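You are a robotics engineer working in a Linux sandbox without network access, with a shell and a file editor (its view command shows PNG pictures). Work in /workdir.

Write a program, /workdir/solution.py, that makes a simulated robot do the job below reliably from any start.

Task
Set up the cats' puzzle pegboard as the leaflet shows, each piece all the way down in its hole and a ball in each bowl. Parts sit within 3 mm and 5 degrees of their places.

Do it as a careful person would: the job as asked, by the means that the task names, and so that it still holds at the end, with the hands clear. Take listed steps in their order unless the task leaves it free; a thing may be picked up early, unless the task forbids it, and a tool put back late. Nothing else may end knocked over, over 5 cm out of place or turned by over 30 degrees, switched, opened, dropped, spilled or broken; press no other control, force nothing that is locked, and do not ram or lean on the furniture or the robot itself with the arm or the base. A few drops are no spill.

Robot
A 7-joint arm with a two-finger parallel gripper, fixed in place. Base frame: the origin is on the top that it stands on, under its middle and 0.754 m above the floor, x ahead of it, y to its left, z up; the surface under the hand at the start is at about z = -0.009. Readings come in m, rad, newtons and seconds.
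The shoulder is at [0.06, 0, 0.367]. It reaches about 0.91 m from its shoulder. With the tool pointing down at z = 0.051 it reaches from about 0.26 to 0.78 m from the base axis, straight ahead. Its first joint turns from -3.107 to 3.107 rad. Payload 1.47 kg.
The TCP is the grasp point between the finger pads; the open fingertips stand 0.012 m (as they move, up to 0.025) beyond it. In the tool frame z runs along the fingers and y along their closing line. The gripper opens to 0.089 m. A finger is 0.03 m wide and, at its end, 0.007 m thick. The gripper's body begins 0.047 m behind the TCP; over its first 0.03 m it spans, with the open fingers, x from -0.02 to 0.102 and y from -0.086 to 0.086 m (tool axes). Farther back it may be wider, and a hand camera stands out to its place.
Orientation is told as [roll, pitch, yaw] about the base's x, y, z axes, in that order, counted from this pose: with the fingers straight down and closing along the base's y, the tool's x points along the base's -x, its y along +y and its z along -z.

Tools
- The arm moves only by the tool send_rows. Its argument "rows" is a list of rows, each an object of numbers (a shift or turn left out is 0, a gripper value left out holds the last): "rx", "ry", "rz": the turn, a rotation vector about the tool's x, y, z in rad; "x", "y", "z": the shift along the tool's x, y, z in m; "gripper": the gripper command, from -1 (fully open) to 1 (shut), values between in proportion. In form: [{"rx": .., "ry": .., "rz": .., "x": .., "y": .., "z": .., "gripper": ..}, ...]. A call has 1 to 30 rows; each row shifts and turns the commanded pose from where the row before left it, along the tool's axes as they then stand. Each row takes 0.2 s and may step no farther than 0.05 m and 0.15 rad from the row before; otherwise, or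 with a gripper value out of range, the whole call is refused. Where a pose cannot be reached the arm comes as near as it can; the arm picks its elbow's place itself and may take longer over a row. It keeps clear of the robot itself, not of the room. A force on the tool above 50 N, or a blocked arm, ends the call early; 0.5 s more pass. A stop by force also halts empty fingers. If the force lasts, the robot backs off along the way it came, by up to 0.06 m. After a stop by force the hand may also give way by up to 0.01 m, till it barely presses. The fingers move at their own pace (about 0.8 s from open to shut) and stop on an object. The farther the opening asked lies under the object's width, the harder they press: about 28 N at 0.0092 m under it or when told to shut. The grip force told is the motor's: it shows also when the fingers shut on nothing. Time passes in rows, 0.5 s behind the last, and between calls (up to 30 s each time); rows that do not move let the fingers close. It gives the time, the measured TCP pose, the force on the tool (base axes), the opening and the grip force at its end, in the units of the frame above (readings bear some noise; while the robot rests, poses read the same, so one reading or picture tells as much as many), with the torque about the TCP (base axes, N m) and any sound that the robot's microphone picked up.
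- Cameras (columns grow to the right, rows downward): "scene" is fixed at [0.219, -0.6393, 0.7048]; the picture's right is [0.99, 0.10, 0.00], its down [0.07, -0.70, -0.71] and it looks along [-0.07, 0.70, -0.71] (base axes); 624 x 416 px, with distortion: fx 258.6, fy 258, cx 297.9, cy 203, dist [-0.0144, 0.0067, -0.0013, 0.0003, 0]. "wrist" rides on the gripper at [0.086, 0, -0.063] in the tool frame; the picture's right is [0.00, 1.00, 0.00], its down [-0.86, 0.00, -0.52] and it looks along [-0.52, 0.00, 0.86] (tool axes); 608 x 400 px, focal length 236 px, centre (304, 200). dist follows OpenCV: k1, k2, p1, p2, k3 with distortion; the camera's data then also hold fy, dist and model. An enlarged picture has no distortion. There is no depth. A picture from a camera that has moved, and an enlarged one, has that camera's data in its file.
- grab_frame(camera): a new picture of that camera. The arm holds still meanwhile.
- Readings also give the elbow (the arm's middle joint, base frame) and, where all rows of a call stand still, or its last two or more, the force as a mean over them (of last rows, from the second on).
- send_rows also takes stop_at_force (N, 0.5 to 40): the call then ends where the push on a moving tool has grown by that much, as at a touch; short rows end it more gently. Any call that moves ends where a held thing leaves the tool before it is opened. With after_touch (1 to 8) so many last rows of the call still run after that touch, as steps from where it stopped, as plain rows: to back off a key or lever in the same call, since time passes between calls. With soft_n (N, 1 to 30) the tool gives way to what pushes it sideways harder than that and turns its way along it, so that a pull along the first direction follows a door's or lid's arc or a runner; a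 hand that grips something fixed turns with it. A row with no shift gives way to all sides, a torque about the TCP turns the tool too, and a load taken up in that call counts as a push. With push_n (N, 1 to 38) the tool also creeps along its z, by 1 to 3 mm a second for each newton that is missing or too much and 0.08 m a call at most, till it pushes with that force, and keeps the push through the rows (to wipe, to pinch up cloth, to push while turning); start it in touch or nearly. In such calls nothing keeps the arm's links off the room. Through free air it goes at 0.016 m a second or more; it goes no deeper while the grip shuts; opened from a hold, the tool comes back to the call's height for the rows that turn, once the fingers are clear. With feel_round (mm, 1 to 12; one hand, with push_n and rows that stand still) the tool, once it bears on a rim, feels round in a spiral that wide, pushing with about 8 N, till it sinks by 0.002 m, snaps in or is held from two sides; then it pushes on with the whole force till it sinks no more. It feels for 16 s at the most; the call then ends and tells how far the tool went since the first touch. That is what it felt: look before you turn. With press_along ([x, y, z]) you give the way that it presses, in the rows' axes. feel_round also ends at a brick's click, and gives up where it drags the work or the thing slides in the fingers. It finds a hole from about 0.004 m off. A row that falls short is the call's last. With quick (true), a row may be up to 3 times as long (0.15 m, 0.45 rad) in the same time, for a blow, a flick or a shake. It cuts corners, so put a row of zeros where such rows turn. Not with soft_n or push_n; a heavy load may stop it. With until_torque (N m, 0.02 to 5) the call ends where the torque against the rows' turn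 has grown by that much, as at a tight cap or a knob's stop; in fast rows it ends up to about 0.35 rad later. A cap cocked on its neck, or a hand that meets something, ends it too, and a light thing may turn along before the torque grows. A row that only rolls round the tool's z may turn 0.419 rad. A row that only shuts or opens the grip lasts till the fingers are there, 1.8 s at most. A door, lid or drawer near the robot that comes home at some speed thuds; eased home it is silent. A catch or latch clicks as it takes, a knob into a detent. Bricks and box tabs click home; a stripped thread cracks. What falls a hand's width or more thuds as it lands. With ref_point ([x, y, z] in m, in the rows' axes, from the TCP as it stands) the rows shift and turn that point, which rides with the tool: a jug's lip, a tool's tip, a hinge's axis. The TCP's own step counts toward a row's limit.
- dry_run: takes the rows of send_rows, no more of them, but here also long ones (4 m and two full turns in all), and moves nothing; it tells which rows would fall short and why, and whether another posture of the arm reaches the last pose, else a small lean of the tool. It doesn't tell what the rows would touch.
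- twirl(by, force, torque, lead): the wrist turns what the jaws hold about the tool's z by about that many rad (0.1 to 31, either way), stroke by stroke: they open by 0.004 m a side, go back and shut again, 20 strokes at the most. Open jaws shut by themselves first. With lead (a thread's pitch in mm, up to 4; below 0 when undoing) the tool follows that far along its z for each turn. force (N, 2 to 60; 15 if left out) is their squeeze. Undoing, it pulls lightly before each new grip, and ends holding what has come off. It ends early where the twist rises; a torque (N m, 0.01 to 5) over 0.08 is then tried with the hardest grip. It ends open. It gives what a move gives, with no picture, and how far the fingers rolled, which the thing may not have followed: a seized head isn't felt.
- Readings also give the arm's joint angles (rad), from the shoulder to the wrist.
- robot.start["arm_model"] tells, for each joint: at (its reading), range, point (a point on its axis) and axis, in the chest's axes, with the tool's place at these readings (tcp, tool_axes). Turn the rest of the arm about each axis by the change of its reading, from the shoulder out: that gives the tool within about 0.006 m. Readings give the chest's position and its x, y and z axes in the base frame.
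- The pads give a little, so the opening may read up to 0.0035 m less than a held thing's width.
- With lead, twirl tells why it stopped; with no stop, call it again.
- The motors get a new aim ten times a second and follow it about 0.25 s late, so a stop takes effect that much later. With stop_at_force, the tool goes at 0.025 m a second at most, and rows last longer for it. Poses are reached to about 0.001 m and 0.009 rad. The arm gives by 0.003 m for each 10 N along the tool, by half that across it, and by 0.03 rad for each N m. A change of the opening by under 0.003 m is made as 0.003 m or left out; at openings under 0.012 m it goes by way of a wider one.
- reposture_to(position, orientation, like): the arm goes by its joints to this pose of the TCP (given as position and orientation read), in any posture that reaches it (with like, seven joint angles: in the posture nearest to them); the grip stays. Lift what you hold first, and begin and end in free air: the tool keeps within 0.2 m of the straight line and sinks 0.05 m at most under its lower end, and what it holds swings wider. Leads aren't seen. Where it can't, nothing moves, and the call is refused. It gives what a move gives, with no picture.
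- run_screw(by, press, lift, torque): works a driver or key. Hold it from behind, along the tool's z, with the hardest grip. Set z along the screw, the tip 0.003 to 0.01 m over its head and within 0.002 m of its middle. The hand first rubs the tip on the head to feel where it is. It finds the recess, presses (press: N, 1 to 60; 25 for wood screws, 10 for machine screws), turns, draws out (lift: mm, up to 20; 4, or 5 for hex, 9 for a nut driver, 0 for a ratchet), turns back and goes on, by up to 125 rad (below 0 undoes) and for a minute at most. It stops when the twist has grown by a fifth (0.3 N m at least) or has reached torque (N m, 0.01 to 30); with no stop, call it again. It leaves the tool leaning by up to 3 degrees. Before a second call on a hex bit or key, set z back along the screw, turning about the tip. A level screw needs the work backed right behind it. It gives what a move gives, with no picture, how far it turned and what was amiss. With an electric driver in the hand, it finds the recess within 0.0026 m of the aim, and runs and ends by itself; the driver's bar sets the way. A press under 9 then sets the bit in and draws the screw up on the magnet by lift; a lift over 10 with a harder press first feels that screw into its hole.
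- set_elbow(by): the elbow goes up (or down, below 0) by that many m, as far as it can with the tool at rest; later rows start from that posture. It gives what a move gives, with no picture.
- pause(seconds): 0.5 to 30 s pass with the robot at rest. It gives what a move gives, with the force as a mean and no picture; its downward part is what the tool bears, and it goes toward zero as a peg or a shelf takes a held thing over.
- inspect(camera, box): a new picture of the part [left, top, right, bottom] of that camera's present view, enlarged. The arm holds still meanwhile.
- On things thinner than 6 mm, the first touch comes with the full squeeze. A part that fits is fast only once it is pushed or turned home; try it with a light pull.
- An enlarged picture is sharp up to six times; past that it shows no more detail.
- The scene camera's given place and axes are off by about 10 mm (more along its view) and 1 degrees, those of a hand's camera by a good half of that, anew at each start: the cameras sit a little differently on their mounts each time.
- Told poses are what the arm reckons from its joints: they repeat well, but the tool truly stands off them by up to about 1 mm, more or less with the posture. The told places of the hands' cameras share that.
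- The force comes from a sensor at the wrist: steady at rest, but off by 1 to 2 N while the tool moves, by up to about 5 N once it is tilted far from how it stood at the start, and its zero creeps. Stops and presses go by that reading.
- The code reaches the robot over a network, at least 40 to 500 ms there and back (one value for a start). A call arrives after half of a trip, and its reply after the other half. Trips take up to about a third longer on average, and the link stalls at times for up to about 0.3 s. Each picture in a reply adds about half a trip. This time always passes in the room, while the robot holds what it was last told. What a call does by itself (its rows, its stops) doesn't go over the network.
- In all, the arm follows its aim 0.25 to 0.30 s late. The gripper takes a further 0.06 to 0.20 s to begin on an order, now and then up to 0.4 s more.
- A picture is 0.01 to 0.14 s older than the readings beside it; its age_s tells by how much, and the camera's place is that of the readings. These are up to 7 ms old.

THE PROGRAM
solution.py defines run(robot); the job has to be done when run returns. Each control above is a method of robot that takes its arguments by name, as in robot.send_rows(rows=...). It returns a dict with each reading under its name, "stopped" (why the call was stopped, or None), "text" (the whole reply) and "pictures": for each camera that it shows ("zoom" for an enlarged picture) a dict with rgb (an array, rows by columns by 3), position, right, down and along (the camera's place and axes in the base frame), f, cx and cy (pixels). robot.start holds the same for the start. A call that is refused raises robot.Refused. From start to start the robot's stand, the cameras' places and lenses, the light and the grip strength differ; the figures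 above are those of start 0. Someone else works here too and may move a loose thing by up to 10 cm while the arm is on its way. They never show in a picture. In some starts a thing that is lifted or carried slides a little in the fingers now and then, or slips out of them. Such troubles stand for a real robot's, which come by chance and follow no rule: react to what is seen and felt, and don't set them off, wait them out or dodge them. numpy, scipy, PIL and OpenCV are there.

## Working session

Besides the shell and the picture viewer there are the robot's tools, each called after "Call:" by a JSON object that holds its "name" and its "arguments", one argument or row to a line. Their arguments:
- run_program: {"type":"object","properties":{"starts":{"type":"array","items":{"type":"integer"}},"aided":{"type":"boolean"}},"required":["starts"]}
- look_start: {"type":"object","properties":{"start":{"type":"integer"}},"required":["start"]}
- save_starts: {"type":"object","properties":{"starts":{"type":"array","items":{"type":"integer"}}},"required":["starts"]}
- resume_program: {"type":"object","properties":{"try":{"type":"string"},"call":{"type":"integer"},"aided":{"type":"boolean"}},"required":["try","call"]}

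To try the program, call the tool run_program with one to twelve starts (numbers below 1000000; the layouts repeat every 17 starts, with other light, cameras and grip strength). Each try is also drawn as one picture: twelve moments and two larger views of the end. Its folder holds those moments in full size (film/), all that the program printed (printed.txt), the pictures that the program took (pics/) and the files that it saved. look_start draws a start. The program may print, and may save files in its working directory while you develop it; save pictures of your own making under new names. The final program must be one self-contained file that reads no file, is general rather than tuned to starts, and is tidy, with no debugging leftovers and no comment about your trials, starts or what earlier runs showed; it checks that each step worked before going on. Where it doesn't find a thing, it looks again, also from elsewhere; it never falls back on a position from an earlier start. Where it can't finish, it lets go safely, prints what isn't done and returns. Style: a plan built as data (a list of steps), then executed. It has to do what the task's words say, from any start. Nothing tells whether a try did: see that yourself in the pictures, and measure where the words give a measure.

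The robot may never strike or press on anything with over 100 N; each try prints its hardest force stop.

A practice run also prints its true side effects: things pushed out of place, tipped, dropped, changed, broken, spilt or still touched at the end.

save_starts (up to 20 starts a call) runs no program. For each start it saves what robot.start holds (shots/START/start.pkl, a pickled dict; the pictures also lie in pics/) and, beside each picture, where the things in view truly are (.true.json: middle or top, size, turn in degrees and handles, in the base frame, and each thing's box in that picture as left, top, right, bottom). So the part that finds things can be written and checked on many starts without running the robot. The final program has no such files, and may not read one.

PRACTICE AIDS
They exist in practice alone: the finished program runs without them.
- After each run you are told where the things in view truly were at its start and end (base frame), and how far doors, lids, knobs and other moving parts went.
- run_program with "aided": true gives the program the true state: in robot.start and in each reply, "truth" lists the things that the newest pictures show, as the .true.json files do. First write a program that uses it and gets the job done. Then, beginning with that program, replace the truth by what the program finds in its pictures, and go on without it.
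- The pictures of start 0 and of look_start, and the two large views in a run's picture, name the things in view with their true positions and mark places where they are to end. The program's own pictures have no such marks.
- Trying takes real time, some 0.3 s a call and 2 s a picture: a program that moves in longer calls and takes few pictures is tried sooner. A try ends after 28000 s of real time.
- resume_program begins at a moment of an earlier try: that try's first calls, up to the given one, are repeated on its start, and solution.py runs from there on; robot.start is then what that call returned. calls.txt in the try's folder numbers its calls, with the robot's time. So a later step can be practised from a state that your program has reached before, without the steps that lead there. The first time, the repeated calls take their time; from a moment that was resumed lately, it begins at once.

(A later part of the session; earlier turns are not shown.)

```bash
cd /workdir && wc -l src/*.py && cat src/60_job.py
```

```text
   351 src/10_models.py
   148 src/20_arm.py
   225 src/30_board.py
   208 src/40_pieces.py
   113 src/45_leaflet.py
   163 src/50_plan.py
   361 src/55_grasp.py
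   526 src/60_job.py
  2095 total
# ---------------------------------------------------------------- looking around

class Lookout:
    """Moves the hand through free air and keeps the world up to date from its camera."""

    def __init__(self, robot):
        self.robot = robot
        self.arm = Arm(robot)
        self.world = self.white = self.plan_view = None
        self.correction = np.zeros(6)
        self.stock = Counter()
        self.last_seen = []
        self.search_slants = itertools.cycle([0 * X, 0.4 * X, -0.4 * Y, -0.4 * X])

    def view(self):
        picture = self.robot.grab_frame(camera="wrist")["pictures"]["wrist"]
        return View(picture, self.correction, self.arm.pose, self.arm.gap, self.white)

    def zoom(self, view, pixels, border=25):
        """An enlarged picture of the part of the present view that holds these pixels."""
        size = np.array(view.shape[::-1])
        low, high = np.clip((pixels.min(axis=0) - border, pixels.max(axis=0) + border), 0, size)
        extent = size * max(((high - low) / size).max(), 0.2)
        corner = np.clip((low + high - extent) / 2, 0, size - extent)
        reply = self.robot.inspect(camera="wrist", box=np.r_[corner, corner + extent].round().astype(int).tolist())
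        return View(reply["pictures"]["zoom"], self.correction, self.arm.pose, self.arm.gap, self.white)

    def travel(self, pose, load=()):
        """Takes the hand, with the piece that it may hold, to a pose by a free way; tells whether it got there."""
        points = np.vstack([self.arm.hand]
                           + [apply(inverse(self.arm.pose) @ piece.pose, piece.kind.points) for piece in load])
        for way in itertools.islice(routes(self.world, self.arm.goal, pose, points, load), 4):
            if self.arm.can_follow(way):
                return self.arm.follow(way, *(LADEN_PACE if load else ()))
        return False

    def rise(self, bearing):
        """Brings the hand high above the table, with the elbow up and the wrist untwisted."""
        heading, radius, height = polar(self.arm.goal)[:3]
        shift = turn(heading * Z) @ (np.clip(radius, 0.3, 0.5) - radius, 0, max(0.40 - height, 0))
        self.arm.follow([shifted(self.arm.goal, shift)])
        return self.arm.pose[2, 3] > 0.34 and any(self.arm.unwind(from_polar(bearing, r, 0.38)) for r in (0.33, 0.40, 0.47))

    def look(self, target, distance, direction=-Z, spin=0.0):
        """A picture of a point from about this distance and direction, or None where the arm gets none."""
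        for count, pose in enumerate(itertools.islice(viewpoints(self.world, target, distance, direction, spin), 12)):
            if count == 5 or count == 0 and self.arm.is_wound_up:
                self.rise(bearing_of(target))
            if self.travel(pose):
                self.arm.open_to(FULL_OPENING)
                return self.view()
        dbg("no view", target, distance)  #DBG
        return None

    def locate_board(self):
        """Finds the board with the hand camera, beginning where the scene camera shows it."""
        hint, _ = find_board(View(self.robot.start["pictures"]["scene"]), ROUGH_LEVEL)
        targets = [from_polar(bearing, radius, ROUGH_LEVEL) for radius in (0.3, 0.5) for bearing in (0, -0.8, 0.8, -1.6, 1.6)]
        for target in targets if hint is None else [hint] + targets:
            self.world = World(frame(target[:3, 3]))
            self.rise(bearing_of(target[:3, 3]))
            for spin in (0.0, 0.7, -0.7):
                view = self.look(self.world.board[:3, 3], 0.38, spin=spin)
                board, holes = (None, 0) if view is None else find_board(view, ROUGH_LEVEL)
                if board is None:
                    break
                self.world.board = board
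                if holes > len(HOLES) - ROWS:
                    self.white = board_colour(view, board) / CREAM
                    return
        raise Setback("the pegboard was not found")

    def read_leaflet(self):
        """Looks round the board for the leaflet; gives the places that its plan view shows."""
        for side, (slant, spin) in itertools.product((0, 1.6, -1.6, np.pi), ((0.75, 0), (0.6, 0.8), (0.6, -0.8), (1.0, 0.3))):
            outward = self.world.board[:3, :3] @ turn(side * Z) @ Y
            view = self.look(self.world.board[:3, 3] + 0.27 * outward + 0.06 * Z, 0.42, unit(slant * outward - Z), spin)
            for pixel in [] if view is None else printed_spots(view, self.world.board):
                near = self.zoom(view, pixel[None], (110, 72))
                for rough in largest_drawings(near)[:2]:
                    close = self.zoom(view, view.project(near.on_level(rough, self.world.mat)), 17)
                    for corners in board_drawings(close):
                        places = read_drawing(close, corners)
                        if places:
                            self.plan_view = close, corners
                            self.world.leaflet = drawing_pose(close, corners, self.correction)
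                            dbg("leaflet", len(places), round(sum(norm(p.pose - 1) * (i + 1) for i, p in enumerate(places)), 3))  #DBG
                            self.stock = Counter(place.kind for place in places)
                            return places
        raise Setback("the leaflet could not be read")

    def survey(self):
        """Calibrates the hand camera on the board's holes, and notes the pieces and the collars in which they stand."""
        world = self.world
        bearing = bearing_of(world.board[:3, 3])
        views = []
        for distance, spin, slant in ((0.26, -0.8, 0.3), (0.24, -1.9, 0.45), (0.2, -1.5, 0),
                                      (0.2, 0, 0.45), (0.2, 1.5, 0), (0.24, 1.9, 0.45)):
            view = self.look(world.board[:3, 3], distance, turn((bearing + spin) * Z) @ turn(slant * Y) @ -Z, spin)
            if view is not None:
                views.append(view)
                world.board, self.correction = calibrate(views, world.board, self.correction)
        if len(views) < 3:
            raise Setback("the pegboard could not be seen from enough sides")
        beside = [view for side in (-1, 1) if (view := self.look(apply(world.board, 0.27 * side * X), 0.28))]
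        world.board, self.correction = calibrate(views + beside, world.board, self.correction)
        world.leaflet = drawing_pose(*self.plan_view, self.correction)
        for view in beside:
            self.take_in(view)
        self.search()
        world.collars = [Piece(COLLAR, piece.pose @ frame(x * X)) for piece in world.pieces for x in piece.kind.pegs
                         if piece.is_upright and abs(piece.pose[2, 3] - world.mat) < MM]

    def missing(self):
        return self.stock - Counter(piece.kind for piece in self.world.pieces)

    def forget(self, piece):
        dbg("forget", piece.kind.name, piece.middle.round(3))  #DBG
        self.world.pieces.remove(piece)
        self.last_seen.append(piece.middle * (1, 1, 0) + self.world.mat * Z)

    def take_in(self, view, thorough=False):
        """Forgets the pieces that a picture shows to be gone, and notes those that it shows anew.

        Being thorough means looking closer at whatever has the colour of a missing piece, which may have fallen.
        """
        world = self.world
        for piece in list(world.pieces):
            if unit(view.pose[:3, 3] - piece.middle)[2] > 0.6:
                coloured, shown = cover(view, piece.kind, piece.pose, world.without(piece).solids())
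                if shown > 0.7 and coloured < 0.3:
                    self.forget(piece)
        for closer, kind in itertools.product((False, True)[:1 + thorough], KINDS):
            tried = []
            while self.missing()[kind] and len(tried) < 4:
                evidence, patches = unexplained(view, kind, world)
                pixel = next((pixel for pixel in patches if all(norm(pixel - other) > 5 for other in tried)), None)
                if pixel is None:
                    break
                if closer:
                    border = 1.7 * kind.size * view.scale_at(view.on_level(pixel, world.mat + 0.03)[0])
                    pose = any_piece(self.zoom(view, pixel[None], border), kind, world)
                else:
                    pose = standing_piece(view, kind, world, evidence, pixel)
                if pose is None:
                    tried.append(pixel)
                else:
                    world.pieces.append(Piece(kind, pose))
                    if closer or world.collars: dbg("found", kind.name, closer, versus_truth(kind, pose))  #DBG

    def search(self):
        """Looks where a piece was last seen, over the board and all round it, until none is missing."""
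        near = apply(self.world.board, [(0.27, 0, 0), (0, 0, 0), (-0.27, 0, 0)])
        far = apply(self.world.board, box((0.42, 0, -0.42), (-0.24, 0.14), [0]))
        start = self.last_seen[-1] if self.last_seen else self.arm.pose[:3, 3]
        spots = self.last_seen + [spot for ring in (near, far) for spot in sorted(ring, key=lambda spot: norm(spot - start))]
        self.last_seen = []
        direction = turn(next(self.search_slants)) @ -Z if self.missing() else None
        for spot in spots:
            if self.missing() and (view := self.look(spot, 0.26, direction)):
                self.take_in(view, thorough=True)

    def review(self):
        """Looks over the whole board. If it has been moved, so have the pieces on it."""
        world = self.world
        if view := self.look(world.board[:3, 3], 0.3):
            board = board_anew(view, world.board)
            if board is not world.board: dbg("board moved", ((board - world.board)[:3, 3] / MM).round(1), round(apart(board, world.board)[1], 3))  #DBG
            for piece in filter(world.is_on_board, world.pieces):
                piece.pose = board @ inverse(world.board) @ piece.pose
            world.board = board
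            self.take_in(view)

    def measure(self, piece):
        """Refits a resting piece in a close picture, or forgets it if it is not there; gives the wide picture."""
        view = self.view()
        close = self.zoom(view, view.project(apply(piece.pose, piece.kind.corners)))
        sure, pose = refit(close, piece.kind, piece.pose, self.world.without(piece))
        dbg("measure", piece.kind.name, round(sure, 2), ((pose - piece.pose)[:3, 3] / MM).round(1), round(apart(pose, piece.pose)[1], 3), "h", round(LAST[0] / MM, 1), versus_truth(piece.kind, pose))  #DBG
        if sure > 0.5:
            piece.pose = pose
        else:
            self.forget(piece)
        self.take_in(view)
        return view


# ---------------------------------------------------------------- handling the pieces

POISE = 0.003


class Handler:
    """Takes a piece to a seat. While it holds one, `held` is the piece's pose in the tool frame."""

    def __init__(self, lookout):
        self.lookout, self.arm = lookout, lookout.arm
        self.piece = self.width = self.held = None
        self.failed_tools = []

    @property
    def world(self):
        return self.lookout.world

    @property
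    def grasp(self):
        return Grasp(inverse(self.held), self.width, 0)

    @property
    def is_holding(self):
        return self.piece is not None and self.arm.gap > max(self.width - 0.009, 0.003)

    def choose(self, kind, moves):
        """The first of a planner's moves that the arm confirms it can make, or None.

        At first it avoids what has failed before, and wants room to spare towards the robot's body.
        The second round starts afresh from an easy posture.
        """
        for patience, avoided, spare in ((4, self.failed_tools, 0.005), (60, [], 0)):
            if patience > 4 or self.arm.is_wound_up:
                self.lookout.rise(bearing_of(self.world.board[:3, 3]))
            planner = Planner(self.world, kind, avoided)
            for transfer in itertools.islice(moves(planner), patience):
                pick, drop = transfer.pick, transfer.drop
                there = next(routes(self.world, self.arm.goal, pick.above, hand_points(round(pick.opening / MM))), None)
                across = carrying_way(self.world, transfer)
                ending = [shifted(drop.tool, -spare * outward_of(drop.tool)), drop.above]
                if there and across and self.arm.can_follow(there + [pick.tool] + across + ending, drop.opening):
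                    dbg("transfer", kind.name, "cost", np.round([transfer.grasp.cost, pick.cost, drop.cost], 2), "pick", polar(pick.tool).round(2), "drop", polar(drop.tool).round(2))  #DBG
                    return transfer
                dbg("refused", there is None, across is None, polar(pick.tool).round(2), polar(drop.tool).round(3))  #DBG
                planner.refuse(drop if there and self.arm.can_follow(there + [pick.tool], pick.opening) else pick)
        return None

    def pick(self, transfer):
        """Looks at the piece once more, feels its way down around it and grips it."""
        piece, stand, expected = transfer.piece, transfer.pick, transfer.piece.pose
        self.arm.open_to(min(self.arm.gap, stand.opening))
        if not self.lookout.travel(stand.above):
            raise Setback("the hand did not get above it")
        self.arm.open_to(stand.opening)
        self.lookout.measure(piece)
        distance, angle = apart(piece.pose, expected)
        if piece not in self.world.pieces or distance > 0.005 or angle > 0.1:
            raise Setback("it is not where it was seen")
        tool = piece.pose @ inverse(expected) @ stand.tool
        if not self.arm.follow([shifted(stand.above, (tool - stand.tool)[:3, 3]), tool], step=0.005, stop_at_force=7):
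            self.arm.follow([stand.above], step=0.008)
            raise Setback("the fingers met something on their way to it")
        self.arm.settle(tool)
        self.arm.grip(transfer.grasp.width - 0.012)
        dbg("gripped", self.arm.gap, round(transfer.grasp.width, 4), self.arm.reading["finger_force"], self.arm.force, (apply(inverse(self.arm.pose), tool[:3, 3]) / MM).round(1))  #DBG
        off = inverse(self.arm.pose) @ tool
        self.piece, self.width = piece, transfer.grasp.width
        self.held = frame(off[:3, 3] * (1, 0, 1), turn(turn_vector(off[:3, :3]) * Y)) @ inverse(transfer.grasp.tool)
        self.check_hold()

    def lift(self):
        lifted = shifted(self.arm.goal, LIFT * Z)
        if not any(self.move([lifted], step=0.004, stop_at_force=15) for _ in range(3)):
            raise Setback("it does not come free")

    def check_hold(self):
        self.piece.pose = self.arm.pose @ self.held
        if not self.is_holding:
            raise Setback("it is not in the fingers")

    def move(self, poses, **options):
        """Moves with the piece; tells whether the last pose was reached."""
        reached = self.arm.follow(poses, **options)
        self.check_hold()
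        return reached

    def sight(self, seat):
        """Measures the piece in the fingers and the holes around it; gives the seat as seen from here."""
        kind, expected = self.piece.kind, self.piece.pose
        view = self.lookout.view()
        close = self.lookout.zoom(view, view.project(apply(expected, kind.corners)))
        closing = abs(self.held[1, :3])
        slack = np.r_[0.004 - 0.003 * closing, (0.01 + 0.14 * closing + 0.09 * Z * (kind is RIB)) * bool(kind.pegs)]
        others = self.world.without(self.piece).solids()
        for scope in (1, 2.5):
            pose = fit_outline([close], kind, expected, scope * slack, others, expected @ frame(kind.middle), scope * 0.008)
            match, _ = agreement(close, kind, pose, others)
            dbg("sight", (apply(inverse(expected) @ pose, kind.middle) - kind.middle).round(4) / MM, np.degrees(turn_vector((inverse(expected) @ pose)[:3, :3])).round(1), round(match, 2), versus_truth(kind, pose))  #DBG
            if match > 0.6:
                self.held = inverse(self.arm.pose) @ pose
                break
        self.check_hold()
        on_board = inverse(self.world.board) @ seat
        return board_as_seen(view, self.world.board) @ on_board if BOARD.distance(on_board[None, :3, 3]) < 0.06 else seat

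    def aim(self, seat):
        """The tool pose that puts the held piece on its seat with the least turning."""
        kind, now = self.piece.kind, self.piece.pose
        if kind.is_long:
            rotation = min(alike_poses(kind, seat), key=lambda pose: apart(pose, now)[1])[:3, :3]
        else:
            rotation = turn(turn_between(now[:3, 2], seat[:3, 2]) * bool(kind.pegs)) @ now[:3, :3]
        tool = release_pose(kind, frame(seat[:3, 3], rotation), self.grasp) @ self.grasp.tool
        if tool[2, 2] > -np.cos(MOST_LEAN + 0.1) or self.world.room(tool, self.arm.hand, [self.piece]) < 0:
            raise Setback("it has slid too far in the fingers")
        return tool

    def is_in(self, seat):
        """Whether the peg is so far down its hole that the piece drops home when it is let go."""
        x, y, height = (self.piece.pose - seat)[:3, 3]
        short = release_pose(self.piece.kind, frame(), self.grasp)[2, 3]
        dbg("   at", np.round([x, y, height, short], 4) / MM, self.arm.force)  #DBG
        return height < np.clip(short + 0.002, 0.005, 0.009) and np.hypot(x, y) < 0.008 and self.piece.pose[2, 2] > 0.995

    def press(self, tool, up=Z):
        """Goes down to just below the level of a tool pose, or until it touches."""
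        depth = (self.arm.pose - tool)[:3, 3] @ up + MM
        self.move([shifted(self.arm.goal, -depth * up)], step=0.0015, stop_at_force=5)

    def feel(self, home):
        if self.world.height_over_ground(apply(home, self.arm.hand)) > 0.003:
            self.arm.feel_down()
            self.check_hold()
        else:
            self.arm.stir()
            self.press(home)

    def work_in(self, seat, seen, home):
        """Feels round for the hole and rights a piece that has entered it at a lean; gives the seat as seen last."""
        for _ in range(2):
            if not self.is_in(seen):
                self.feel(home)
                seen = self.sight(seat)
            tilt, pivot = turn_between(self.piece.pose[:3, 2], Z), frame(apply(self.piece.pose, 0.003 * Z))
            if norm(tilt) < 0.06 or pivot[2, 3] > seen[2, 3] + PEG_LENGTH + MM:
                break
            self.arm.turn_in(pivot @ frame(rotation=turn(tilt)) @ inverse(pivot) @ self.arm.goal)
            self.check_hold()
            dbg("turned in", round(norm(tilt), 3))  #DBG
        return seen

    def insert(self, seat):
        """Eases the peg down, works it in where it meets the rim, and begins again if it is not seen to be in."""
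        seen = self.sight(seat)
        for _ in range(3):
            home, lean = self.aim(seen), entry_lean(self.piece.kind, seen)
            poised = lean @ shifted(home, (seen[2, 3] + PEG_LENGTH + POISE - (home @ self.held)[2, 3]) * Z)
            self.move([poised], step=0.005, stop_at_force=6)
            self.arm.settle(poised, self.held[:3, 3])
            self.press(lean @ home, lean[:3, 2])
            seen = self.work_in(seat, seen, home)
            if self.is_in(seen):
                return
            self.move([shifted(poised, POISE * Z)], step=0.004, stop_at_force=12)
        raise Setback("its peg did not find the hole")

    def lay_down(self, seat):
        """Lowers a piece that goes into no hole until it rests, or as far as the fingers allow."""
        home = self.aim(self.sight(seat))
        self.move([shifted(home, LIFT * Z)], step=0.005, stop_at_force=5)
        self.arm.settle(shifted(home, LIFT * Z))
        self.press(home)
        if apart(self.arm.pose, home)[0] > 0.006:
            raise Setback("it did not get all the way down")

    def other_drops(self, seats):
        """Seats and stands that suit the present hold: at the given seats or else in spare sockets."""
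        kind = self.piece.kind
        planner = Planner(self.world, kind)
        for goal in [Piece(kind, seat) for seat in seats] + spare_sockets(self.world.without(self.piece), kind):
            for stand in itertools.islice(iter(lambda: planner.drop(goal, self.grasp, self.piece), None), 2):
                self.arm.raise_elbow()
                dbg("other drop", goal.middle.round(3), polar(stand.tool).round(2))  #DBG
                yield goal.pose, stand
                planner.refuse(stand)

    def deliver(self, transfer):
        """Takes the gripped piece to its seat or, failing that, back again or to wherever it can stand."""
        drops = itertools.chain([(transfer.seat, transfer.drop)], self.other_drops([transfer.seat, self.piece.pose]))
        self.lift()
        for seat, stand in itertools.islice(drops, 8):
            try:
                arrived = self.lookout.travel(stand.hover, [self.piece])
                self.check_hold()
                if arrived:
                    (self.insert if self.piece.kind.pegs and seat[2, 2] > 0.99 else self.lay_down)(seat)
                    self.piece.pose = seat
                    return self.let_go(stand.opening)
            except Setback as e:  #DBG
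                dbg("setback", e)  #DBG
                if not self.is_holding: raise  #DBG
            except Setback:
                if not self.is_holding:
                    raise
        raise Setback("it could not be put in")

    def let_go(self, opening):
        """Opens the fingers and draws the hand away."""
        piece, self.piece = self.piece, None
        self.arm.grip(opening)
        for _ in range(4):
            above = way_out(self.world, self.arm.goal, self.arm.hand, [piece])
            if self.arm.follow([self.arm.goal @ frame(-0.07 * Z) if above is None else above], step=0.012):
                return

    def give_up(self):
        """Lowers whatever the fingers still hold until it rests, and lets go."""
        if self.is_holding:
            height = apply(self.arm.pose, self.arm.hand)[:, 2].min() - self.world.mat
            self.arm.follow([shifted(self.arm.goal, -height * Z)], step=0.002, stop_at_force=4)
        if self.piece is not None:
            self.lookout.forget(self.piece)
            self.let_go(self.width + 0.008)

    def bring(self, transfer):
        """Makes a transfer and looks where the piece has come to rest."""
        piece = transfer.piece
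        try:
            self.pick(transfer)
            self.deliver(transfer)
        except Setback:
            piece.failures += 1
            self.failed_tools.append(transfer.pick.tool)
            self.give_up()
            raise
        seen = board_as_seen(self.lookout.measure(piece), self.world.board)
        if self.world.is_on_board(piece):
            measured, piece.pose = piece.pose, self.world.board @ inverse(seen) @ piece.pose
            dbg("rests", ((piece.pose - transfer.seat)[:3, 3] / MM).round(1), "board", ((measured - piece.pose)[:3, 3] / MM).round(1))  #DBG
            if apart(measured, piece.pose)[0] > 0.003:
                self.lookout.review()


# ---------------------------------------------------------------- the job

MOST_MOVES = 14


@dataclass
class Step:
    title: str
    places: list


def build_plan(places):
    """The leaflet's steps in their order, each with the places that it fills."""
    stages = [("tunnel and ribs", (TUNNEL, RIB)), ("cones", (TALL_CONE, SHORT_CONE)),
              ("toadstool and bowls", (TOADSTOOL, BOWL)), ("balls", (BALL,))]
    return [Step(title, [place for kind in kinds for place in places if place.kind is kind]) for title, kinds in stages]


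class Job:
    def __init__(self, robot):
        self.lookout = Lookout(robot)
        self.handler = Handler(self.lookout)
        self.places, self.due = [], []

    @property
    def world(self):
        return self.lookout.world

    def prepare(self):
        self.lookout.locate_board()
        self.places = self.lookout.read_leaflet()
        self.lookout.survey()

    def occupant(self, place):
        """The piece that sits in a place, or None."""
        for piece in self.world.pieces:
            off = inverse(self.world.board @ place.pose) @ piece.pose
            if piece.kind is place.kind is BALL and norm(off[:3, 3]) < 0.012:
                return piece
            if (piece.kind is place.kind and norm(off[:3, 3]) < 0.0025 and piece.is_upright
                    and (not piece.kind.is_long or abs(off[0, 0]) > 0.998)):
                return piece
        return None

    def unfilled(self, places):
        return [place for place in places if not self.occupant(place)]

    def transfers(self, place):
        """Transfers (or None) that fill a place, lead towards that, or take a piece out of the way. Strays go first."""
        seat, placed = self.world.board @ place.pose, [self.occupant(other) for other in self.due]
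        loose = [piece for piece in self.world.pieces if piece.kind is place.kind and piece not in placed]
        strays = [piece for piece in loose if not piece.is_upright or self.world.ground_under(piece.middle) != self.world.mat]
        for pieces in filter(None, (strays, [piece for piece in loose if piece not in strays])):
            yield self.handler.choose(place.kind, lambda planner: planner.moves(pieces, seat))
            can_pick = any(map(Planner(self.world, place.kind).can_pick, pieces))
            spots = np.array([piece.middle for piece in pieces] + [seat[:3, 3]])
            for other in in_the_way(self.world, [Piece(place.kind, seat)] if can_pick else pieces):
                if not other.holds(seat[:3, 3]):
                    yield self.handler.choose(other.kind, lambda planner: planner.moves_aside(other, spots))

    def fill(self, place):
        """Moves pieces until the right one is seen to sit in a place, or nothing more can be done for it."""
        for _ in range(MOST_MOVES):
            self.lookout.search()
            transfer = None if self.occupant(place) else next(filter(None, self.transfers(place)), None)
            if transfer is None:
                return
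            try:
                self.handler.bring(transfer)
            except Setback as setback:
                print(f"The {transfer.piece.kind.name}: {setback}.")
                self.lookout.review()

    def carry_out(self, step):
        """Fills a step's places, then looks over the board and makes good what is amiss so far."""
        self.due += step.places
        for _ in range(3):
            for place in self.unfilled(self.due):
                self.fill(place)
            self.lookout.review()
            if not self.unfilled(self.due):
                return
        raise Setback(f"the step '{step.title}' could not be finished")


def run(robot):
    job = Job(robot)
    try:
        job.prepare()
        for step in build_plan(job.places):
            job.carry_out(step)
    except (Setback, robot.Refused) as reason:
        job.handler.give_up()
        print(f"Stopped: {reason}. Not done: {'; '.join(map(str, job.unfilled(job.places))) or 'everything'}.")
    else:
        print(f"All {len(job.places)} pieces sit where the leaflet shows them.")
```

```bash
cd /workdir && cat src/55_grasp.py && cat src/50_plan.py
```

```text
# ---------------------------------------------------------------- grasps

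@dataclass(eq=False)
class Grasp:
    """A way to hold a piece: the tool's pose in the piece's frame and the width between the pads."""
    tool: np.ndarray
    width: float
    cost: float


def between_pads(tip, points):
    """Which points lie between the pads, whose ends have their middle at the pose `tip`."""
    x, _, z = apply(inverse(tip), points).T
    return (abs(x) < PAD_HALF_WIDTH) & (z < 0) & (z > -PAD_LENGTH)


def round_hold(kind, tip):
    """The pads' pose, their distance and the grasp's weakness on a round piece; None where it would not hold."""
    width, low, high = kind.waist
    band = np.outer(np.arange(low + MM / 2, high, MM), Z)
    held = np.mean([between_pads(tip, band + aside * X).sum() for aside in (-2 * MM, 2 * MM)])
    aside = abs(apply(inverse(tip), band.mean(axis=0))[0])
    return (tip, width, 1.5 * max(1 - held / min(len(band), 18), 0) + 20 * aside) if held >= 4 else None


def tunnel_hold(kind, tip):
    angles = np.linspace(0, np.pi, 135)
    arch = np.c_[0.04 * np.cos(angles), 0 * angles, PEG_LENGTH + 0.0455 * np.sin(angles)]
    held = arch[between_pads(nudged(tip, (0, 0, -0.004, 0, 0, 0)), arch) & between_pads(tip, arch)]
    return (tip, 2 * kind.high[1], max(1 - len(held) / 30, 0) + 20 * abs(held[:, 0].mean())) if len(held) > 15 else None


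def rib_hold(kind, tip):
    """A wavy rib twists until it is narrowest between the pads, so the hand takes that twist beforehand."""
    side = box(np.arange(-0.05, 0.0505, MM), [0], np.arange(0.015, 0.038, 2 * MM))
    held = side[between_pads(tip, side)]
    if len(held) < 120:
        return None
    x = np.unique(held[:, 0])
    twists = np.arange(-0.5, 0.5, 0.01)
    across = np.outer(np.cos(twists), rib_wave(x)) - np.outer(np.sin(twists), x - tip[0, 3])
    widths = np.ptp(across, axis=1) + 0.012 * np.cos(twists)
    best = 10 + np.argmin(widths[10:-10])
    lever = (min(widths[best - 10], widths[best + 10]) - widths[best]) / 0.1
    twist = turn(twists[best] * Z)
    tip = frame(tip[:3, 3] + twist @ Y * (across[best].max() + across[best].min()) / 2, twist @ tip[:3, :3])
    weakness = max(1 - len(held) / 300, 0) + 20 * abs(held[:, 0].mean()) + 100 * max(0.005 - lever, 0)
    return (tip, widths[best], weakness) if lever > 0.001 else None


def grasp_at(tip, width, cost):
    """The grasp whose pads' ends have their middle at the pose `tip`."""
    return Grasp(tip @ frame(-fingertip(width) * Z), width, cost)


def side_grasps(kind):
    """Grasps that close across a piece's y: from above and, for a piece that has fallen over, from all round."""
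    hold, best_level = {TUNNEL: (tunnel_hold, 0.036), RIB: (rib_hold, 0.020), TOADSTOOL: (round_hold, 0.028),
                        BOWL: (round_hold, 0.024)}.get(kind, (round_hold, 0.016))
    for lean in np.radians([*range(-60, 61, 10), -45, 45, *range(80, 281, 20)]):
        for x, level in itertools.product(np.arange(-0.048, 0.049, 0.004), np.arange(0.008, 0.049, 0.004)):
            held = hold(kind, frame((x, 0, level + PAD_HALF_WIDTH * abs(np.sin(lean))), turn(lean * Y) @ CAMERA_OUTWARD))
            if held:
                tip, width, weakness = held
                too_low = 60 * max(min(best_level, 0.02) - level, 0) + (level < 0.014)
                yield grasp_at(tip, width, weakness + min(1.3 * lean ** 2, 3) + 15 * abs(level - best_level) + too_low)


def lying_rib_grasps():
    """Grasps on the top and bottom of a rib, between its pegs."""
    for lean, x, flip in itertools.product(np.radians(np.arange(-60, 61, 15)), np.arange(-2, 3) * 0.006, (0, np.pi)):
        tip = frame((x, 0, PAD_HALF_WIDTH * abs(np.sin(lean)) - 0.006), turn(lean * Y) @ turn(flip * Z) @ CAMERA_OUTWARD)
        yield grasp_at(frame(0.026 * Z, turn(-np.pi / 2 * X)) @ tip, 0.028, 3 + 20 * abs(x))


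def lying_tunnel_grasps():
    """Grasps that span the arch as far down as the fingers open, and grasps on its wall at the crown or at a leg."""
    for lean, y in itertools.product(np.radians([-55, -45, -35, 35, 45, 55]), (0.009, 0.014)):
        corner = np.array([0, -np.sign(lean) * y, 0.031])
        rotation = turn(lean * X) @ turn(np.pi / 2 * Z) @ CAMERA_OUTWARD
        yield grasp_at(frame(corner + np.sign(lean) * PAD_HALF_WIDTH * rotation[:, 0], rotation), 0.084, 3 + 20 * y)
    crown, leg = frame(0.0553 * Z, turn(-np.pi / 2 * Y)), frame((0.0398, 0, 0.014), turn(-0.127 * Y))
    for wall, width, leans in ((crown, 0.0095, [90]), (leg, 0.0127, [90, 110, 125, 135, 145])):
        for lean, side, flip in itertools.product(np.radians(leans), (-1, 1), (-1, 1)):
            rotation = turn(side * lean * X) @ turn(flip * np.pi / 2 * Z) @ CAMERA_OUTWARD
            yield grasp_at(wall @ frame((0, side * 0.004, PAD_HALF_WIDTH * (1 - np.sin(lean))), rotation), width, 3)


def ball_grasps():
    for aside, depth, cost in ((0, 8, 0), (5, 6, 0.4), (-5, 6, 0.4), (9, 4, 1.0), (-9, 4, 1.0)):
        yield grasp_at(frame((aside * MM, 0, -depth * MM), CAMERA_OUTWARD), 2 * BALL_RADIUS, cost)


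@lru_cache(maxsize=None)
def grasps(kind):
    """The grasps of a kind of piece, best first."""
    found = list(ball_grasps() if kind is BALL else side_grasps(kind))
    found += {RIB: lying_rib_grasps, TUNNEL: lying_tunnel_grasps}.get(kind, list)()
    found = [grasp for grasp in found if kind.distance(apply(grasp.tool, housing_points())) > 0.006
             and kind.distance(apply(grasp.tool, hand_points(round(grasp.width / MM) + 8))) > 0.0015]
    return sorted(found, key=lambda grasp: grasp.cost)


def alike_poses(kind, pose):
    """Poses in which a piece looks the same as in this one."""
    if kind.is_long:
        return [pose, pose @ frame(rotation=turn(np.pi * Z))]
    outward = bearing_of(pose[:3, 3])
    spins = [turn(k * np.pi / 12 * Z) for k in range(24)]
    if kind is BALL:
        return [frame(pose[:3, 3], turn(outward * Z) @ spin @ turn(lean * Y))
                for spin in spins for lean in (0, 0.3, -0.3, 0.55, -0.55, 0.75, -0.75, 0.9, -0.9)]
    x, y, _ = pose[:3, :3].T @ (turn(outward * Z) @ X if abs(pose[2, 2]) > 0.995 else Z)
    return [pose @ frame(rotation=turn(np.arctan2(y, x) * Z) @ spin) for spin in spins]


@dataclass
class Stand:
    """Where the hand takes or leaves a piece, how wide it opens there, and where it passes laden and empty."""
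    tool: np.ndarray
    opening: float
    hover: np.ndarray
    above: np.ndarray
    cost: float


@dataclass(eq=False)
class Transfer:
    piece: Piece
    seat: np.ndarray
    grasp: Grasp
    pick: Stand
    drop: Stand

    @property
    def cost(self):
        return self.grasp.cost + self.pick.cost + self.drop.cost + self.piece.failures


PICK_PLAYS, DROP_PLAYS = (0.008, 0.005, 0.003), (0.004, 0.0025)
LIFT, HOVER = 0.018, 0.024
MOST_LEAN = 1.1


def laden_points(kind, tool, width):
    """Surface points of the hand and of the piece that it holds, in the tool frame."""
    return np.vstack([hand_points(round(width / MM)), apply(inverse(tool), kind.points)])


def way_out(world, tool, points, ignore):
    """A pose clear above the pieces that the hand reaches from this one in a straight line, or None."""
    rise = max(world.mat + 0.085 - apply(tool, points)[:, 2].min(), 0.04)
    slanting, backward = Z - tool[:3, 2], 0.05 * Z - tool[:3, 2]
    return climb(world, tool, rise, points, ignore, (slanting, backward, Z) if tool[2, 2] < -0.85 else (backward, slanting, Z))


def entry_lean(kind, seat):
    """The turn about its holes' mouths that a piece needs to get in past the robot's stand, if any."""
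    mouth = seat @ frame(PEG_LENGTH * Z)
    raised = apply(seat, np.vstack([kind.points + PEG_LENGTH * Z, kind.points + HOVER * Z]))
    leans = [mouth @ frame(rotation=turn(0.07 * k * X)) @ inverse(mouth) for k in sorted(range(-5, 6), key=abs)]
    return next((lean for lean in leans if box_distance(apply(lean, raised), PLATE_LOW, PLATE_HIGH).min() > 0.0025), leans[0])


@lru_cache(maxsize=256)
def over(goal):
    return entry_lean(goal.kind, goal.pose) @ frame(HOVER * Z)


def release_pose(kind, seat, grasp):
    """Where a piece is let go: on its seat, or as near as the fingers' ends allow."""
    if kind.pegs and seat[2, 2] < 0.99:
        return seat
    lowest = apply(grasp.tool, finger_parts(grasp.width)[0])[:, 2].min()
    rim = BOWL.high[2] - BALL_IN_BOWL if kind is BALL else PEG_LENGTH
    return shifted(seat, max(rim + 0.0025 - lowest, 0) * Z)


# ---------------------------------------------------------------- planning a transfer

def roomy(world, kind, poses, most):
    """So many pieces at those of these poses that are free, the roomiest and handiest first."""
    def drawback(piece):
        nearest = min((norm(other.middle - piece.middle) - other.kind.size for other in world.pieces), default=1)
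        return abs(norm((piece.middle - SHOULDER)[:2]) - 0.4) - 2 * min(nearest - kind.size, 0.06)

    bare = replace(world, collars=[])
    free = [Piece(kind, pose) for pose in poses
            if (bare if pose[2, 2] > 0.99 else world).clearance(apply(pose, kind.points)) > 0.012]
    return sorted(free, key=drawback)[:most]


def spare_sockets(world, kind):
    """The piece as it would stand in holes or collars that are free."""
    holes = apply(world.board, HOLES - PEG_LENGTH * Z)
    collars = [collar.pose[:3, 3] for collar in world.collars]
    if not kind.is_long:
        return roomy(world, kind, [frame(spot) for spot in [*holes[::2], *collars]], 20 * len(kind.pegs))
    pairs = [pair for spots in (holes[::2], collars) for pair in itertools.combinations(spots, 2)]
    return roomy(world, kind, [frame((a + b) / 2, turn(np.arctan2(*(b - a)[1::-1]) * Z))
                               for a, b in pairs if abs(norm(b - a) - 2 * PITCH) < 0.0003], 24)


def on_end(world):
    """A rib as it would stand on one end, with the board's edge propping the side to which it tips easily."""
    edges = [(0, BOARD_HIGH[1]), (np.pi / 2, BOARD_HIGH[0]), (-np.pi / 2, BOARD_HIGH[0])]
    poses = [world.board @ frame(rotation=turn(side * Z))
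             @ frame((along - 0.026, edge + RIB.high[1] + 0.0007, BOARD_LOW[2] + RIB.high[0]), turn(np.pi / 2 * Y))
             for (side, edge), along in itertools.product(edges, (0, -0.04, 0.04, -0.08, 0.08))]
    return roomy(world, RIB, poses, len(poses))


def laid_out(world, kind, rotation):
    """The piece as it would lie so tilted on open, level ground, turned this way and that."""
    around = lathe([(kind.size / MM + 10, 0)], sides=12)
    spots = apply(world.board, box(np.arange(-0.36, 0.37, 0.06), np.arange(-0.06, 0.19, 0.06), [0]))
    spots = [spot for spot in spots if len({world.ground_under(point) for point in spot + around}) == 1]
    middled = frame(rotation=rotation) @ frame(-kind.middle)
    height = -apply(middled, kind.corners)[:, 2].min()
    return roomy(world, kind, [shifted(pose, spot * (1, 1, 0)) for spot in spots
                               for pose in spun(middled, world.ground_under(spot) + height, 8)], 32)


def stopovers(world, piece):
    """Where a piece may be left to take it anew, in rungs: each is a step farther from standing in its place."""
    kind = piece.kind
    yield spare_sockets(world, kind)
    if kind is RIB:
        yield on_end(world)
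    for rest in kind.rests[:1] if kind.is_long else sorted(kind.rests, key=lambda rest: -rest[2, 2]):
        if kind.pegs and piece.pose[2, 2] + 0.2 < rest[2, 2] < 0.5:
            yield laid_out(world, kind, rest[:3, :3])
    if kind.pegs and not piece.is_upright:
        yield [stop for stop in laid_out(world, kind, piece.pose[:3, :3]) if norm(stop.middle - piece.middle) > 0.04]


def in_the_way(world, pieces):
    """The other pieces that stand close to these, the nearest first."""
    points = np.vstack([apply(piece.pose, piece.kind.points) for piece in pieces])
    gaps = {other: other.kind.distance(apply(inverse(other.pose), points)) for other in world.pieces if other not in pieces}
    return [other for other in sorted(gaps, key=gaps.get)[:3] if gaps[other] < 0.05]


def is_like(a, b):
    return norm((a - b)[:3] * (1, 1, 1, 10)) < 0.15


class Planner:
    """Looks for the easiest ways to move pieces of one kind, each in a single grasp."""

    def __init__(self, world, kind, avoided=()):
        self.world, self.kind = world, kind
        self.refused, self.stands = list(avoided), {}

    def refuse(self, stand):
        self.refused.append(stand.tool)
        self.stands = {key: other for key, other in self.stands.items() if not (other and is_like(other.tool, stand.tool))}

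    def tools(self, pose, grasp):
        """The tool poses within reach for a grasp on a piece, with their strains, the easiest first."""
        options = []
        for alike in alike_poses(self.kind, pose):
            tool = alike @ grasp.tool
            held = posture(tool) if tool[2, 2] < -np.cos(MOST_LEAN) else None
            if held and not any(is_like(tool, other) for other in self.refused):
                lean = 1 + tool[2, 2]
                slanting = lean * (3 if self.kind is BALL else 0.5) + 5 * max(lean - 0.3, 0) + tool[2, 1] ** 2
                options.append((held[0] + slanting, tool))
        return sorted(options, key=lambda option: option[0])

    def points_down(self, piece, grasp):
        """A quick test whether the hand can come from above for this grasp."""
        up, approach = piece.pose[2, :3], grasp.tool[:3, 2]
        across = abs(up[:2] @ approach[:2]) if self.kind.is_long else np.hypot(*up[:2]) * np.hypot(*approach[:2])
        return across - up[2] * approach[2] > np.cos(MOST_LEAN) or self.kind is BALL

    def easiest_stand(self, world, piece, grasp, plays, lift):
        """The easiest stand for a grasp on a piece that is lifted so, with the widest of these plays that fits; or None."""
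        best = None
        for strain, tool in self.tools(piece.pose, grasp):
            if best and strain >= best.cost:
                break
            if not (world.is_free(tool, hand_points(round(grasp.width / MM)), 0.002, [piece]) and
                    world.is_free(lift @ tool, laden_points(self.kind, grasp.tool, grasp.width), 0.002, [piece])):
                continue
            for play in plays:
                opening = min(grasp.width + 2 * play, FULL_OPENING)
                points = hand_points(round(opening / MM))
                room = world.clearance(apply(tool, points), [piece])
                cost = strain + 80 * max(0.009 - room, 0) + 40 * (plays[0] - play)
                if min(room, world.height_over_ground(apply(tool, points))) > 0.002 and (not best or cost < best.cost):
                    above = way_out(world, tool, points, [piece] if play < 0.004 else [])
                    if above is not None:
                        best = Stand(tool, opening, lift @ tool, above, cost)
        return best

    def pick(self, piece, grasp, taken):
        if (piece, grasp) not in self.stands:
            world = self.world if piece is taken else self.world.without(taken)
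            self.stands[piece, grasp] = self.easiest_stand(world, piece, grasp, PICK_PLAYS, frame(LIFT * Z))
        return self.stands[piece, grasp]

    def drop(self, goal, grasp, taken):
        taken = taken if norm(taken.middle - goal.middle) < 0.15 else None
        if (goal, grasp, taken) not in self.stands:
            placed = Piece(self.kind, release_pose(self.kind, goal.pose, grasp))
            self.stands[goal, grasp, taken] = self.easiest_stand(self.world.without(taken), placed, grasp, DROP_PLAYS, over(goal))
        return self.stands[goal, grasp, taken]

    def can_pick(self, piece):
        return any(self.pick(piece, grasp, piece) for grasp in grasps(self.kind))

    def direct(self, pieces, goal):
        """The easiest transfer of one of these pieces to a goal, or None."""
        best = None
        for grasp, piece in itertools.product(grasps(self.kind), pieces):
            if best and 2 * grasp.cost > best.cost + best.grasp.cost:
                break
            pick = self.points_down(piece, grasp) and self.points_down(goal, grasp) and self.pick(piece, grasp, piece)
            if pick and (drop := self.drop(goal, grasp, piece)):
                transfer = Transfer(piece, goal.pose, grasp, pick, drop)
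                best = transfer if not best or transfer.cost < best.cost else best
        return best

    def leads_on(self, piece, stop, goal):
        """Whether a piece that is left at a stopover can readily be taken from there to a goal."""
        suitable = (grasp for grasp in grasps(self.kind)
                    if self.points_down(stop, grasp) and self.points_down(goal, grasp) and self.drop(goal, grasp, piece))
        return any(self.pick(stop, grasp, piece) for grasp in itertools.islice(suitable, 150))

    def moves(self, pieces, seat):
        """Transfers that bring one of the pieces to a seat, then those to stopovers from which it can get there."""
        goal = Piece(self.kind, seat)
        yield from itertools.islice(iter(lambda: self.direct(pieces, goal), None), 25)
        for piece in filter(self.can_pick, pieces):
            onward = [goal]
            for rung in stopovers(self.world.without(piece), piece):
                useful = (stop for stop in rung if any(self.leads_on(piece, stop, later) for later in onward))
                useful = list(itertools.islice(useful, 10))
                for stop in useful:
                    yield from itertools.islice(iter(lambda: self.direct([piece], stop), None), 3)
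                onward = useful[:2] + onward

    def moves_aside(self, piece, spots):
        """Transfers that take a piece well away from these spots."""
        world = self.world.without(piece)
        stops = spare_sockets(world, self.kind)
        if not (self.kind.pegs and piece.is_upright):
            stops += laid_out(world, self.kind, piece.pose[:3, :3])
        for stop in stops:
            if norm(spots - stop.middle, axis=1).min() > 0.08 + self.kind.size:
                yield from itertools.islice(iter(lambda: self.direct([piece], stop), None), 3)


def carrying_way(world, transfer):
    """The way of a piece from just out of its collar to just over its seat, or None."""
    points = laden_points(transfer.piece.kind, transfer.grasp.tool, transfer.grasp.width)
    way = next(routes(world, transfer.pick.hover, transfer.drop.hover, points, [transfer.piece]), None)
    return way and [transfer.pick.hover] + way


# ---------------------------------------------------------------- room to move

ABOVE_ALL = 0.27


@dataclass
class World:
    """What is known of the table: the board, the leaflet's stand, the pieces and their collars."""
    board: np.ndarray
    leaflet: np.ndarray = None
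    pieces: list = field(default_factory=list)
    collars: list = field(default_factory=list)

    @property
    def mat(self):
        return self.board[2, 3] + BOARD_LOW[2]

    def without(self, piece):
        return replace(self, pieces=[other for other in self.pieces if other is not piece])

    def solids(self):
        return self.pieces + self.collars + [Piece(BOARD, self.board)]

    def ground_under(self, point):
        spot = apply(inverse(self.board), point)[:2]
        tops = [high[2] for low, high in ((BOARD_LOW, BOARD_HIGH), (MAT_LOW, MAT_HIGH)) if box_distance(spot, low[:2], high[:2]) < 0]
        return self.board[2, 3] + max(tops, default=MAT_LOW[2])

    def is_on_board(self, piece):
        return self.ground_under(piece.middle) > self.mat

    def at_rest(self, kind, pose, eye):
        """Takes out what one picture judges poorly: a piece that all but stands or touches the ground does so."""
        middle = apply(pose, kind.middle)
        heights = [self.height_over_ground(apply(pose, kind.corners))]
        if kind.pegs and Piece(kind, pose).is_upright:
            pose = frame(middle, turn(turn_between(pose[:3, 2], Z))) @ shifted(pose, -middle)
            heights = [pose[2, 3] - self.ground_under(middle) + depth for depth in (0, PEG_LENGTH)]
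        height = min(heights, key=abs)
        LAST[0] = height  #DBG
        return shifted(pose, -height * (middle - eye) / (middle - eye)[2]) if abs(height) < 0.0025 else pose

    def is_open_table(self, point, eye):
        """Whether a point lies near the board and is not a drawing on the leaflet as seen from the eye."""
        eye, ends = apply(inverse(self.leaflet), eye), apply(inverse(self.leaflet), [point])
        return norm(point - self.board[:3, 3]) < 0.7 and not pierced(faces(box(*zip(LEAFLET_LOW, LEAFLET_HIGH))), eye, ends)[0]

    def height_over_ground(self, points):
        points = apply(inverse(self.board), points)
        points = points[points[:, 2] < points[:, 2].min() + 0.03]
        return min(points[:, 2].min() - MAT_LOW[2], box_distance(points, MAT_LOW, MAT_HIGH).min(),
                   box_distance(points, BOARD_LOW, BOARD_HIGH).min())

    def clearance(self, points, ignore=()):
        """Least distance from the points to the pieces, the leaflet and the robot's stand."""
        least = min(box_distance(points, PLATE_LOW, PLATE_HIGH).min(),
                    norm(points[:, :2] - SHOULDER[:2], axis=1).min() - 0.066)
        if self.leaflet is None:
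            least = min(least, points[:, 2].min() - self.mat - ABOVE_ALL)
        else:
            least = min(least, box_distance(apply(inverse(self.leaflet), points), LEAFLET_LOW, LEAFLET_HIGH).min())
        pieces = [piece for piece in self.pieces + self.collars if piece not in ignore]
        feet = np.reshape([piece.pose[:3, 3] for piece in pieces], (-1, 3))
        for piece in itertools.compress(pieces, box_distance(feet, points.min(axis=0), points.max(axis=0)) < 0.085):
            near = points[np.sum((points - piece.middle) ** 2, axis=1) < (piece.kind.size + 0.02) ** 2]
            if len(near):
                least = min(least, piece.kind.distance(apply(inverse(piece.pose), near)))
        return least

    def room(self, tool, points, ignore=()):
        """Least distance from points in the tool frame to anything."""
        return min(self.height_over_ground(apply(tool, points)), self.clearance(apply(tool, points), ignore))

    def is_free(self, tool, points, margin, ignore=()):
        """Whether the arm reaches this pose and keeps the points (tool frame) and its wrist clear."""
        held = posture(tool)
        if held is None:
            return False
        points = apply(tool, np.vstack([points, apply(inverse(tool), held[1]) + WRIST_HOUSING]))
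        return self.height_over_ground(points) > min(margin, 0.004) and self.clearance(points, ignore) > margin


WRIST_HOUSING = lathe([(65 * np.sin(t), 65 * np.cos(t)) for t in np.linspace(0.2, np.pi - 0.2, 8)], sides=14)


def polar(tool):
    """A tool pose as bearing, radius and height about the first joint, then lean (two numbers) and spin."""
    x, y = tool[:2, 3] - SHOULDER[:2]
    bearing = np.arctan2(y, x)
    rotation = turn(-bearing * Z) @ tool[:3, :3]
    lean = turn_between(-Z, rotation[:, 2])
    upright = turn(-lean) @ rotation
    spin = np.arctan2(upright[1, 0], upright[0, 0])
    held = posture(tool)
    if held is not None:
        spin = wrap(spin + held[2]) - held[2]
    return np.array([bearing, np.hypot(x, y), tool[2, 3], lean[0], lean[1], spin])


def from_polar(bearing, radius, height, lean_x=0.0, lean_y=0.0, spin=0.0):
    position = (SHOULDER[0] + radius * np.cos(bearing), radius * np.sin(bearing), height)
    return frame(position, turn(bearing * Z) @ turn((lean_x, lean_y, 0)) @ turn(spin * Z) @ CAMERA_OUTWARD)


def climb(world, tool, rise, points, ignore=(), directions=(Z,)):
    """The pose so much higher that the hand reaches in a straight line, if need be slanting outward; or None."""
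    if rise <= 0:
        return tool
    margin = min(0.0015, world.room(tool, points, ignore) - 0.0005)
    outward = outward_of(tool)
    for direction in [*directions, Z + 0.4 * outward, Z + outward, Z + 2 * outward]:
        shift = direction * rise / direction[2]
        shares = np.linspace(1, 0, int(norm(shift) / 0.015) + 2, endpoint=False) ** 1.5
        if all(world.is_free(shifted(tool, share * shift), points, margin, ignore) for share in shares):
            return shifted(tool, shift)
    return None


def sweeps(world, start, end, points, ignore):
    """Free ways from pose to pose, straight or bent round the robot's stand."""
    a, b = polar(start), polar(end)
    count = int(max(1.15 * apart(start, end)[0] / 0.035, (abs(b[0] + b[5] - a[0] - a[5]) + norm((b - a)[3:5])) / 0.13)) + 1
    for arc in (0.5, 1.0, 1.6, 0.0, 2.5):
        way = []
        for share in np.arange(1, count) / count:
            pose = from_polar(*(a + share * (b - a)))
            straight = start[:3, 3] + share * (end[:3, 3] - start[:3, 3])
            pose[:3, 3] = straight + arc * (pose[:3, 3] - straight)
            from_ends = min(norm((pose - start)[:3, 3]), norm((pose - end)[:3, 3]))
            if not world.is_free(pose, points, min(0.014, 0.002 + 0.15 * from_ends), ignore):
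                break
            way.append(pose)
        else:
            yield way


def routes(world, start, end, points, ignore=()):
    """Free ways up, across and down again for the hand and its load, the lower ones first."""
    for lift in (0.015, 0.03, 0.045, 0.06, 0.08, 0.11, 0.15, 0.22, 0):
        floor = min(start[2, 3], end[2, 3]) + lift
        first, last = (climb(world, pose, floor - pose[2, 3], points, ignore) for pose in (start, end))
        for way in [] if first is None or last is None else sweeps(world, first, last, points, ignore):
            yield [first] * (first is not start) + way + [last] * (last is not end) + [end]


def viewpoints(world, target, distance, direction=-Z, spin=0.0):
    """Free tool poses from which the hand camera sees a point, nearest to the wanted line of sight first."""
    bearing = bearing_of(target)
    options = []
    slants = [np.zeros(3)] + [s * turn((bearing + k * np.pi / 4) * Z) @ Y for s in (0.25, 0.5, 0.8) for k in range(8)]
    for slant, twist, off_axis, scale in itertools.product(slants, (0, -0.5, 0.5, -1.1, 1.1), (0.1, 0.35), (1, 1.3)):
        sight = turn(slant) @ direction
        in_tool = CAMERA_MOUNT[:3, :3] @ turn(off_axis * X) @ Z
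        rotation = turn((bearing + spin + twist) * Z) @ CAMERA_OUTWARD
        rotation = turn(turn_between(-Z, sight)) @ turn(turn_between(rotation @ in_tool, -Z)) @ rotation
        pose = frame(target - scale * distance * sight - rotation @ CAMERA_MOUNT[:3, 3], rotation)
        options.append((2 * norm(slant) + 0.4 * abs(twist) + off_axis + 1.5 * scale, pose))
    for _, pose in sorted(options, key=lambda option: option[0]):
        held = posture(pose)
        if held and held[0] < 0.4 and pose[2, 3] > world.mat + 0.08 and world.is_free(pose, hand_points(89), 0.018):
            yield pose
```

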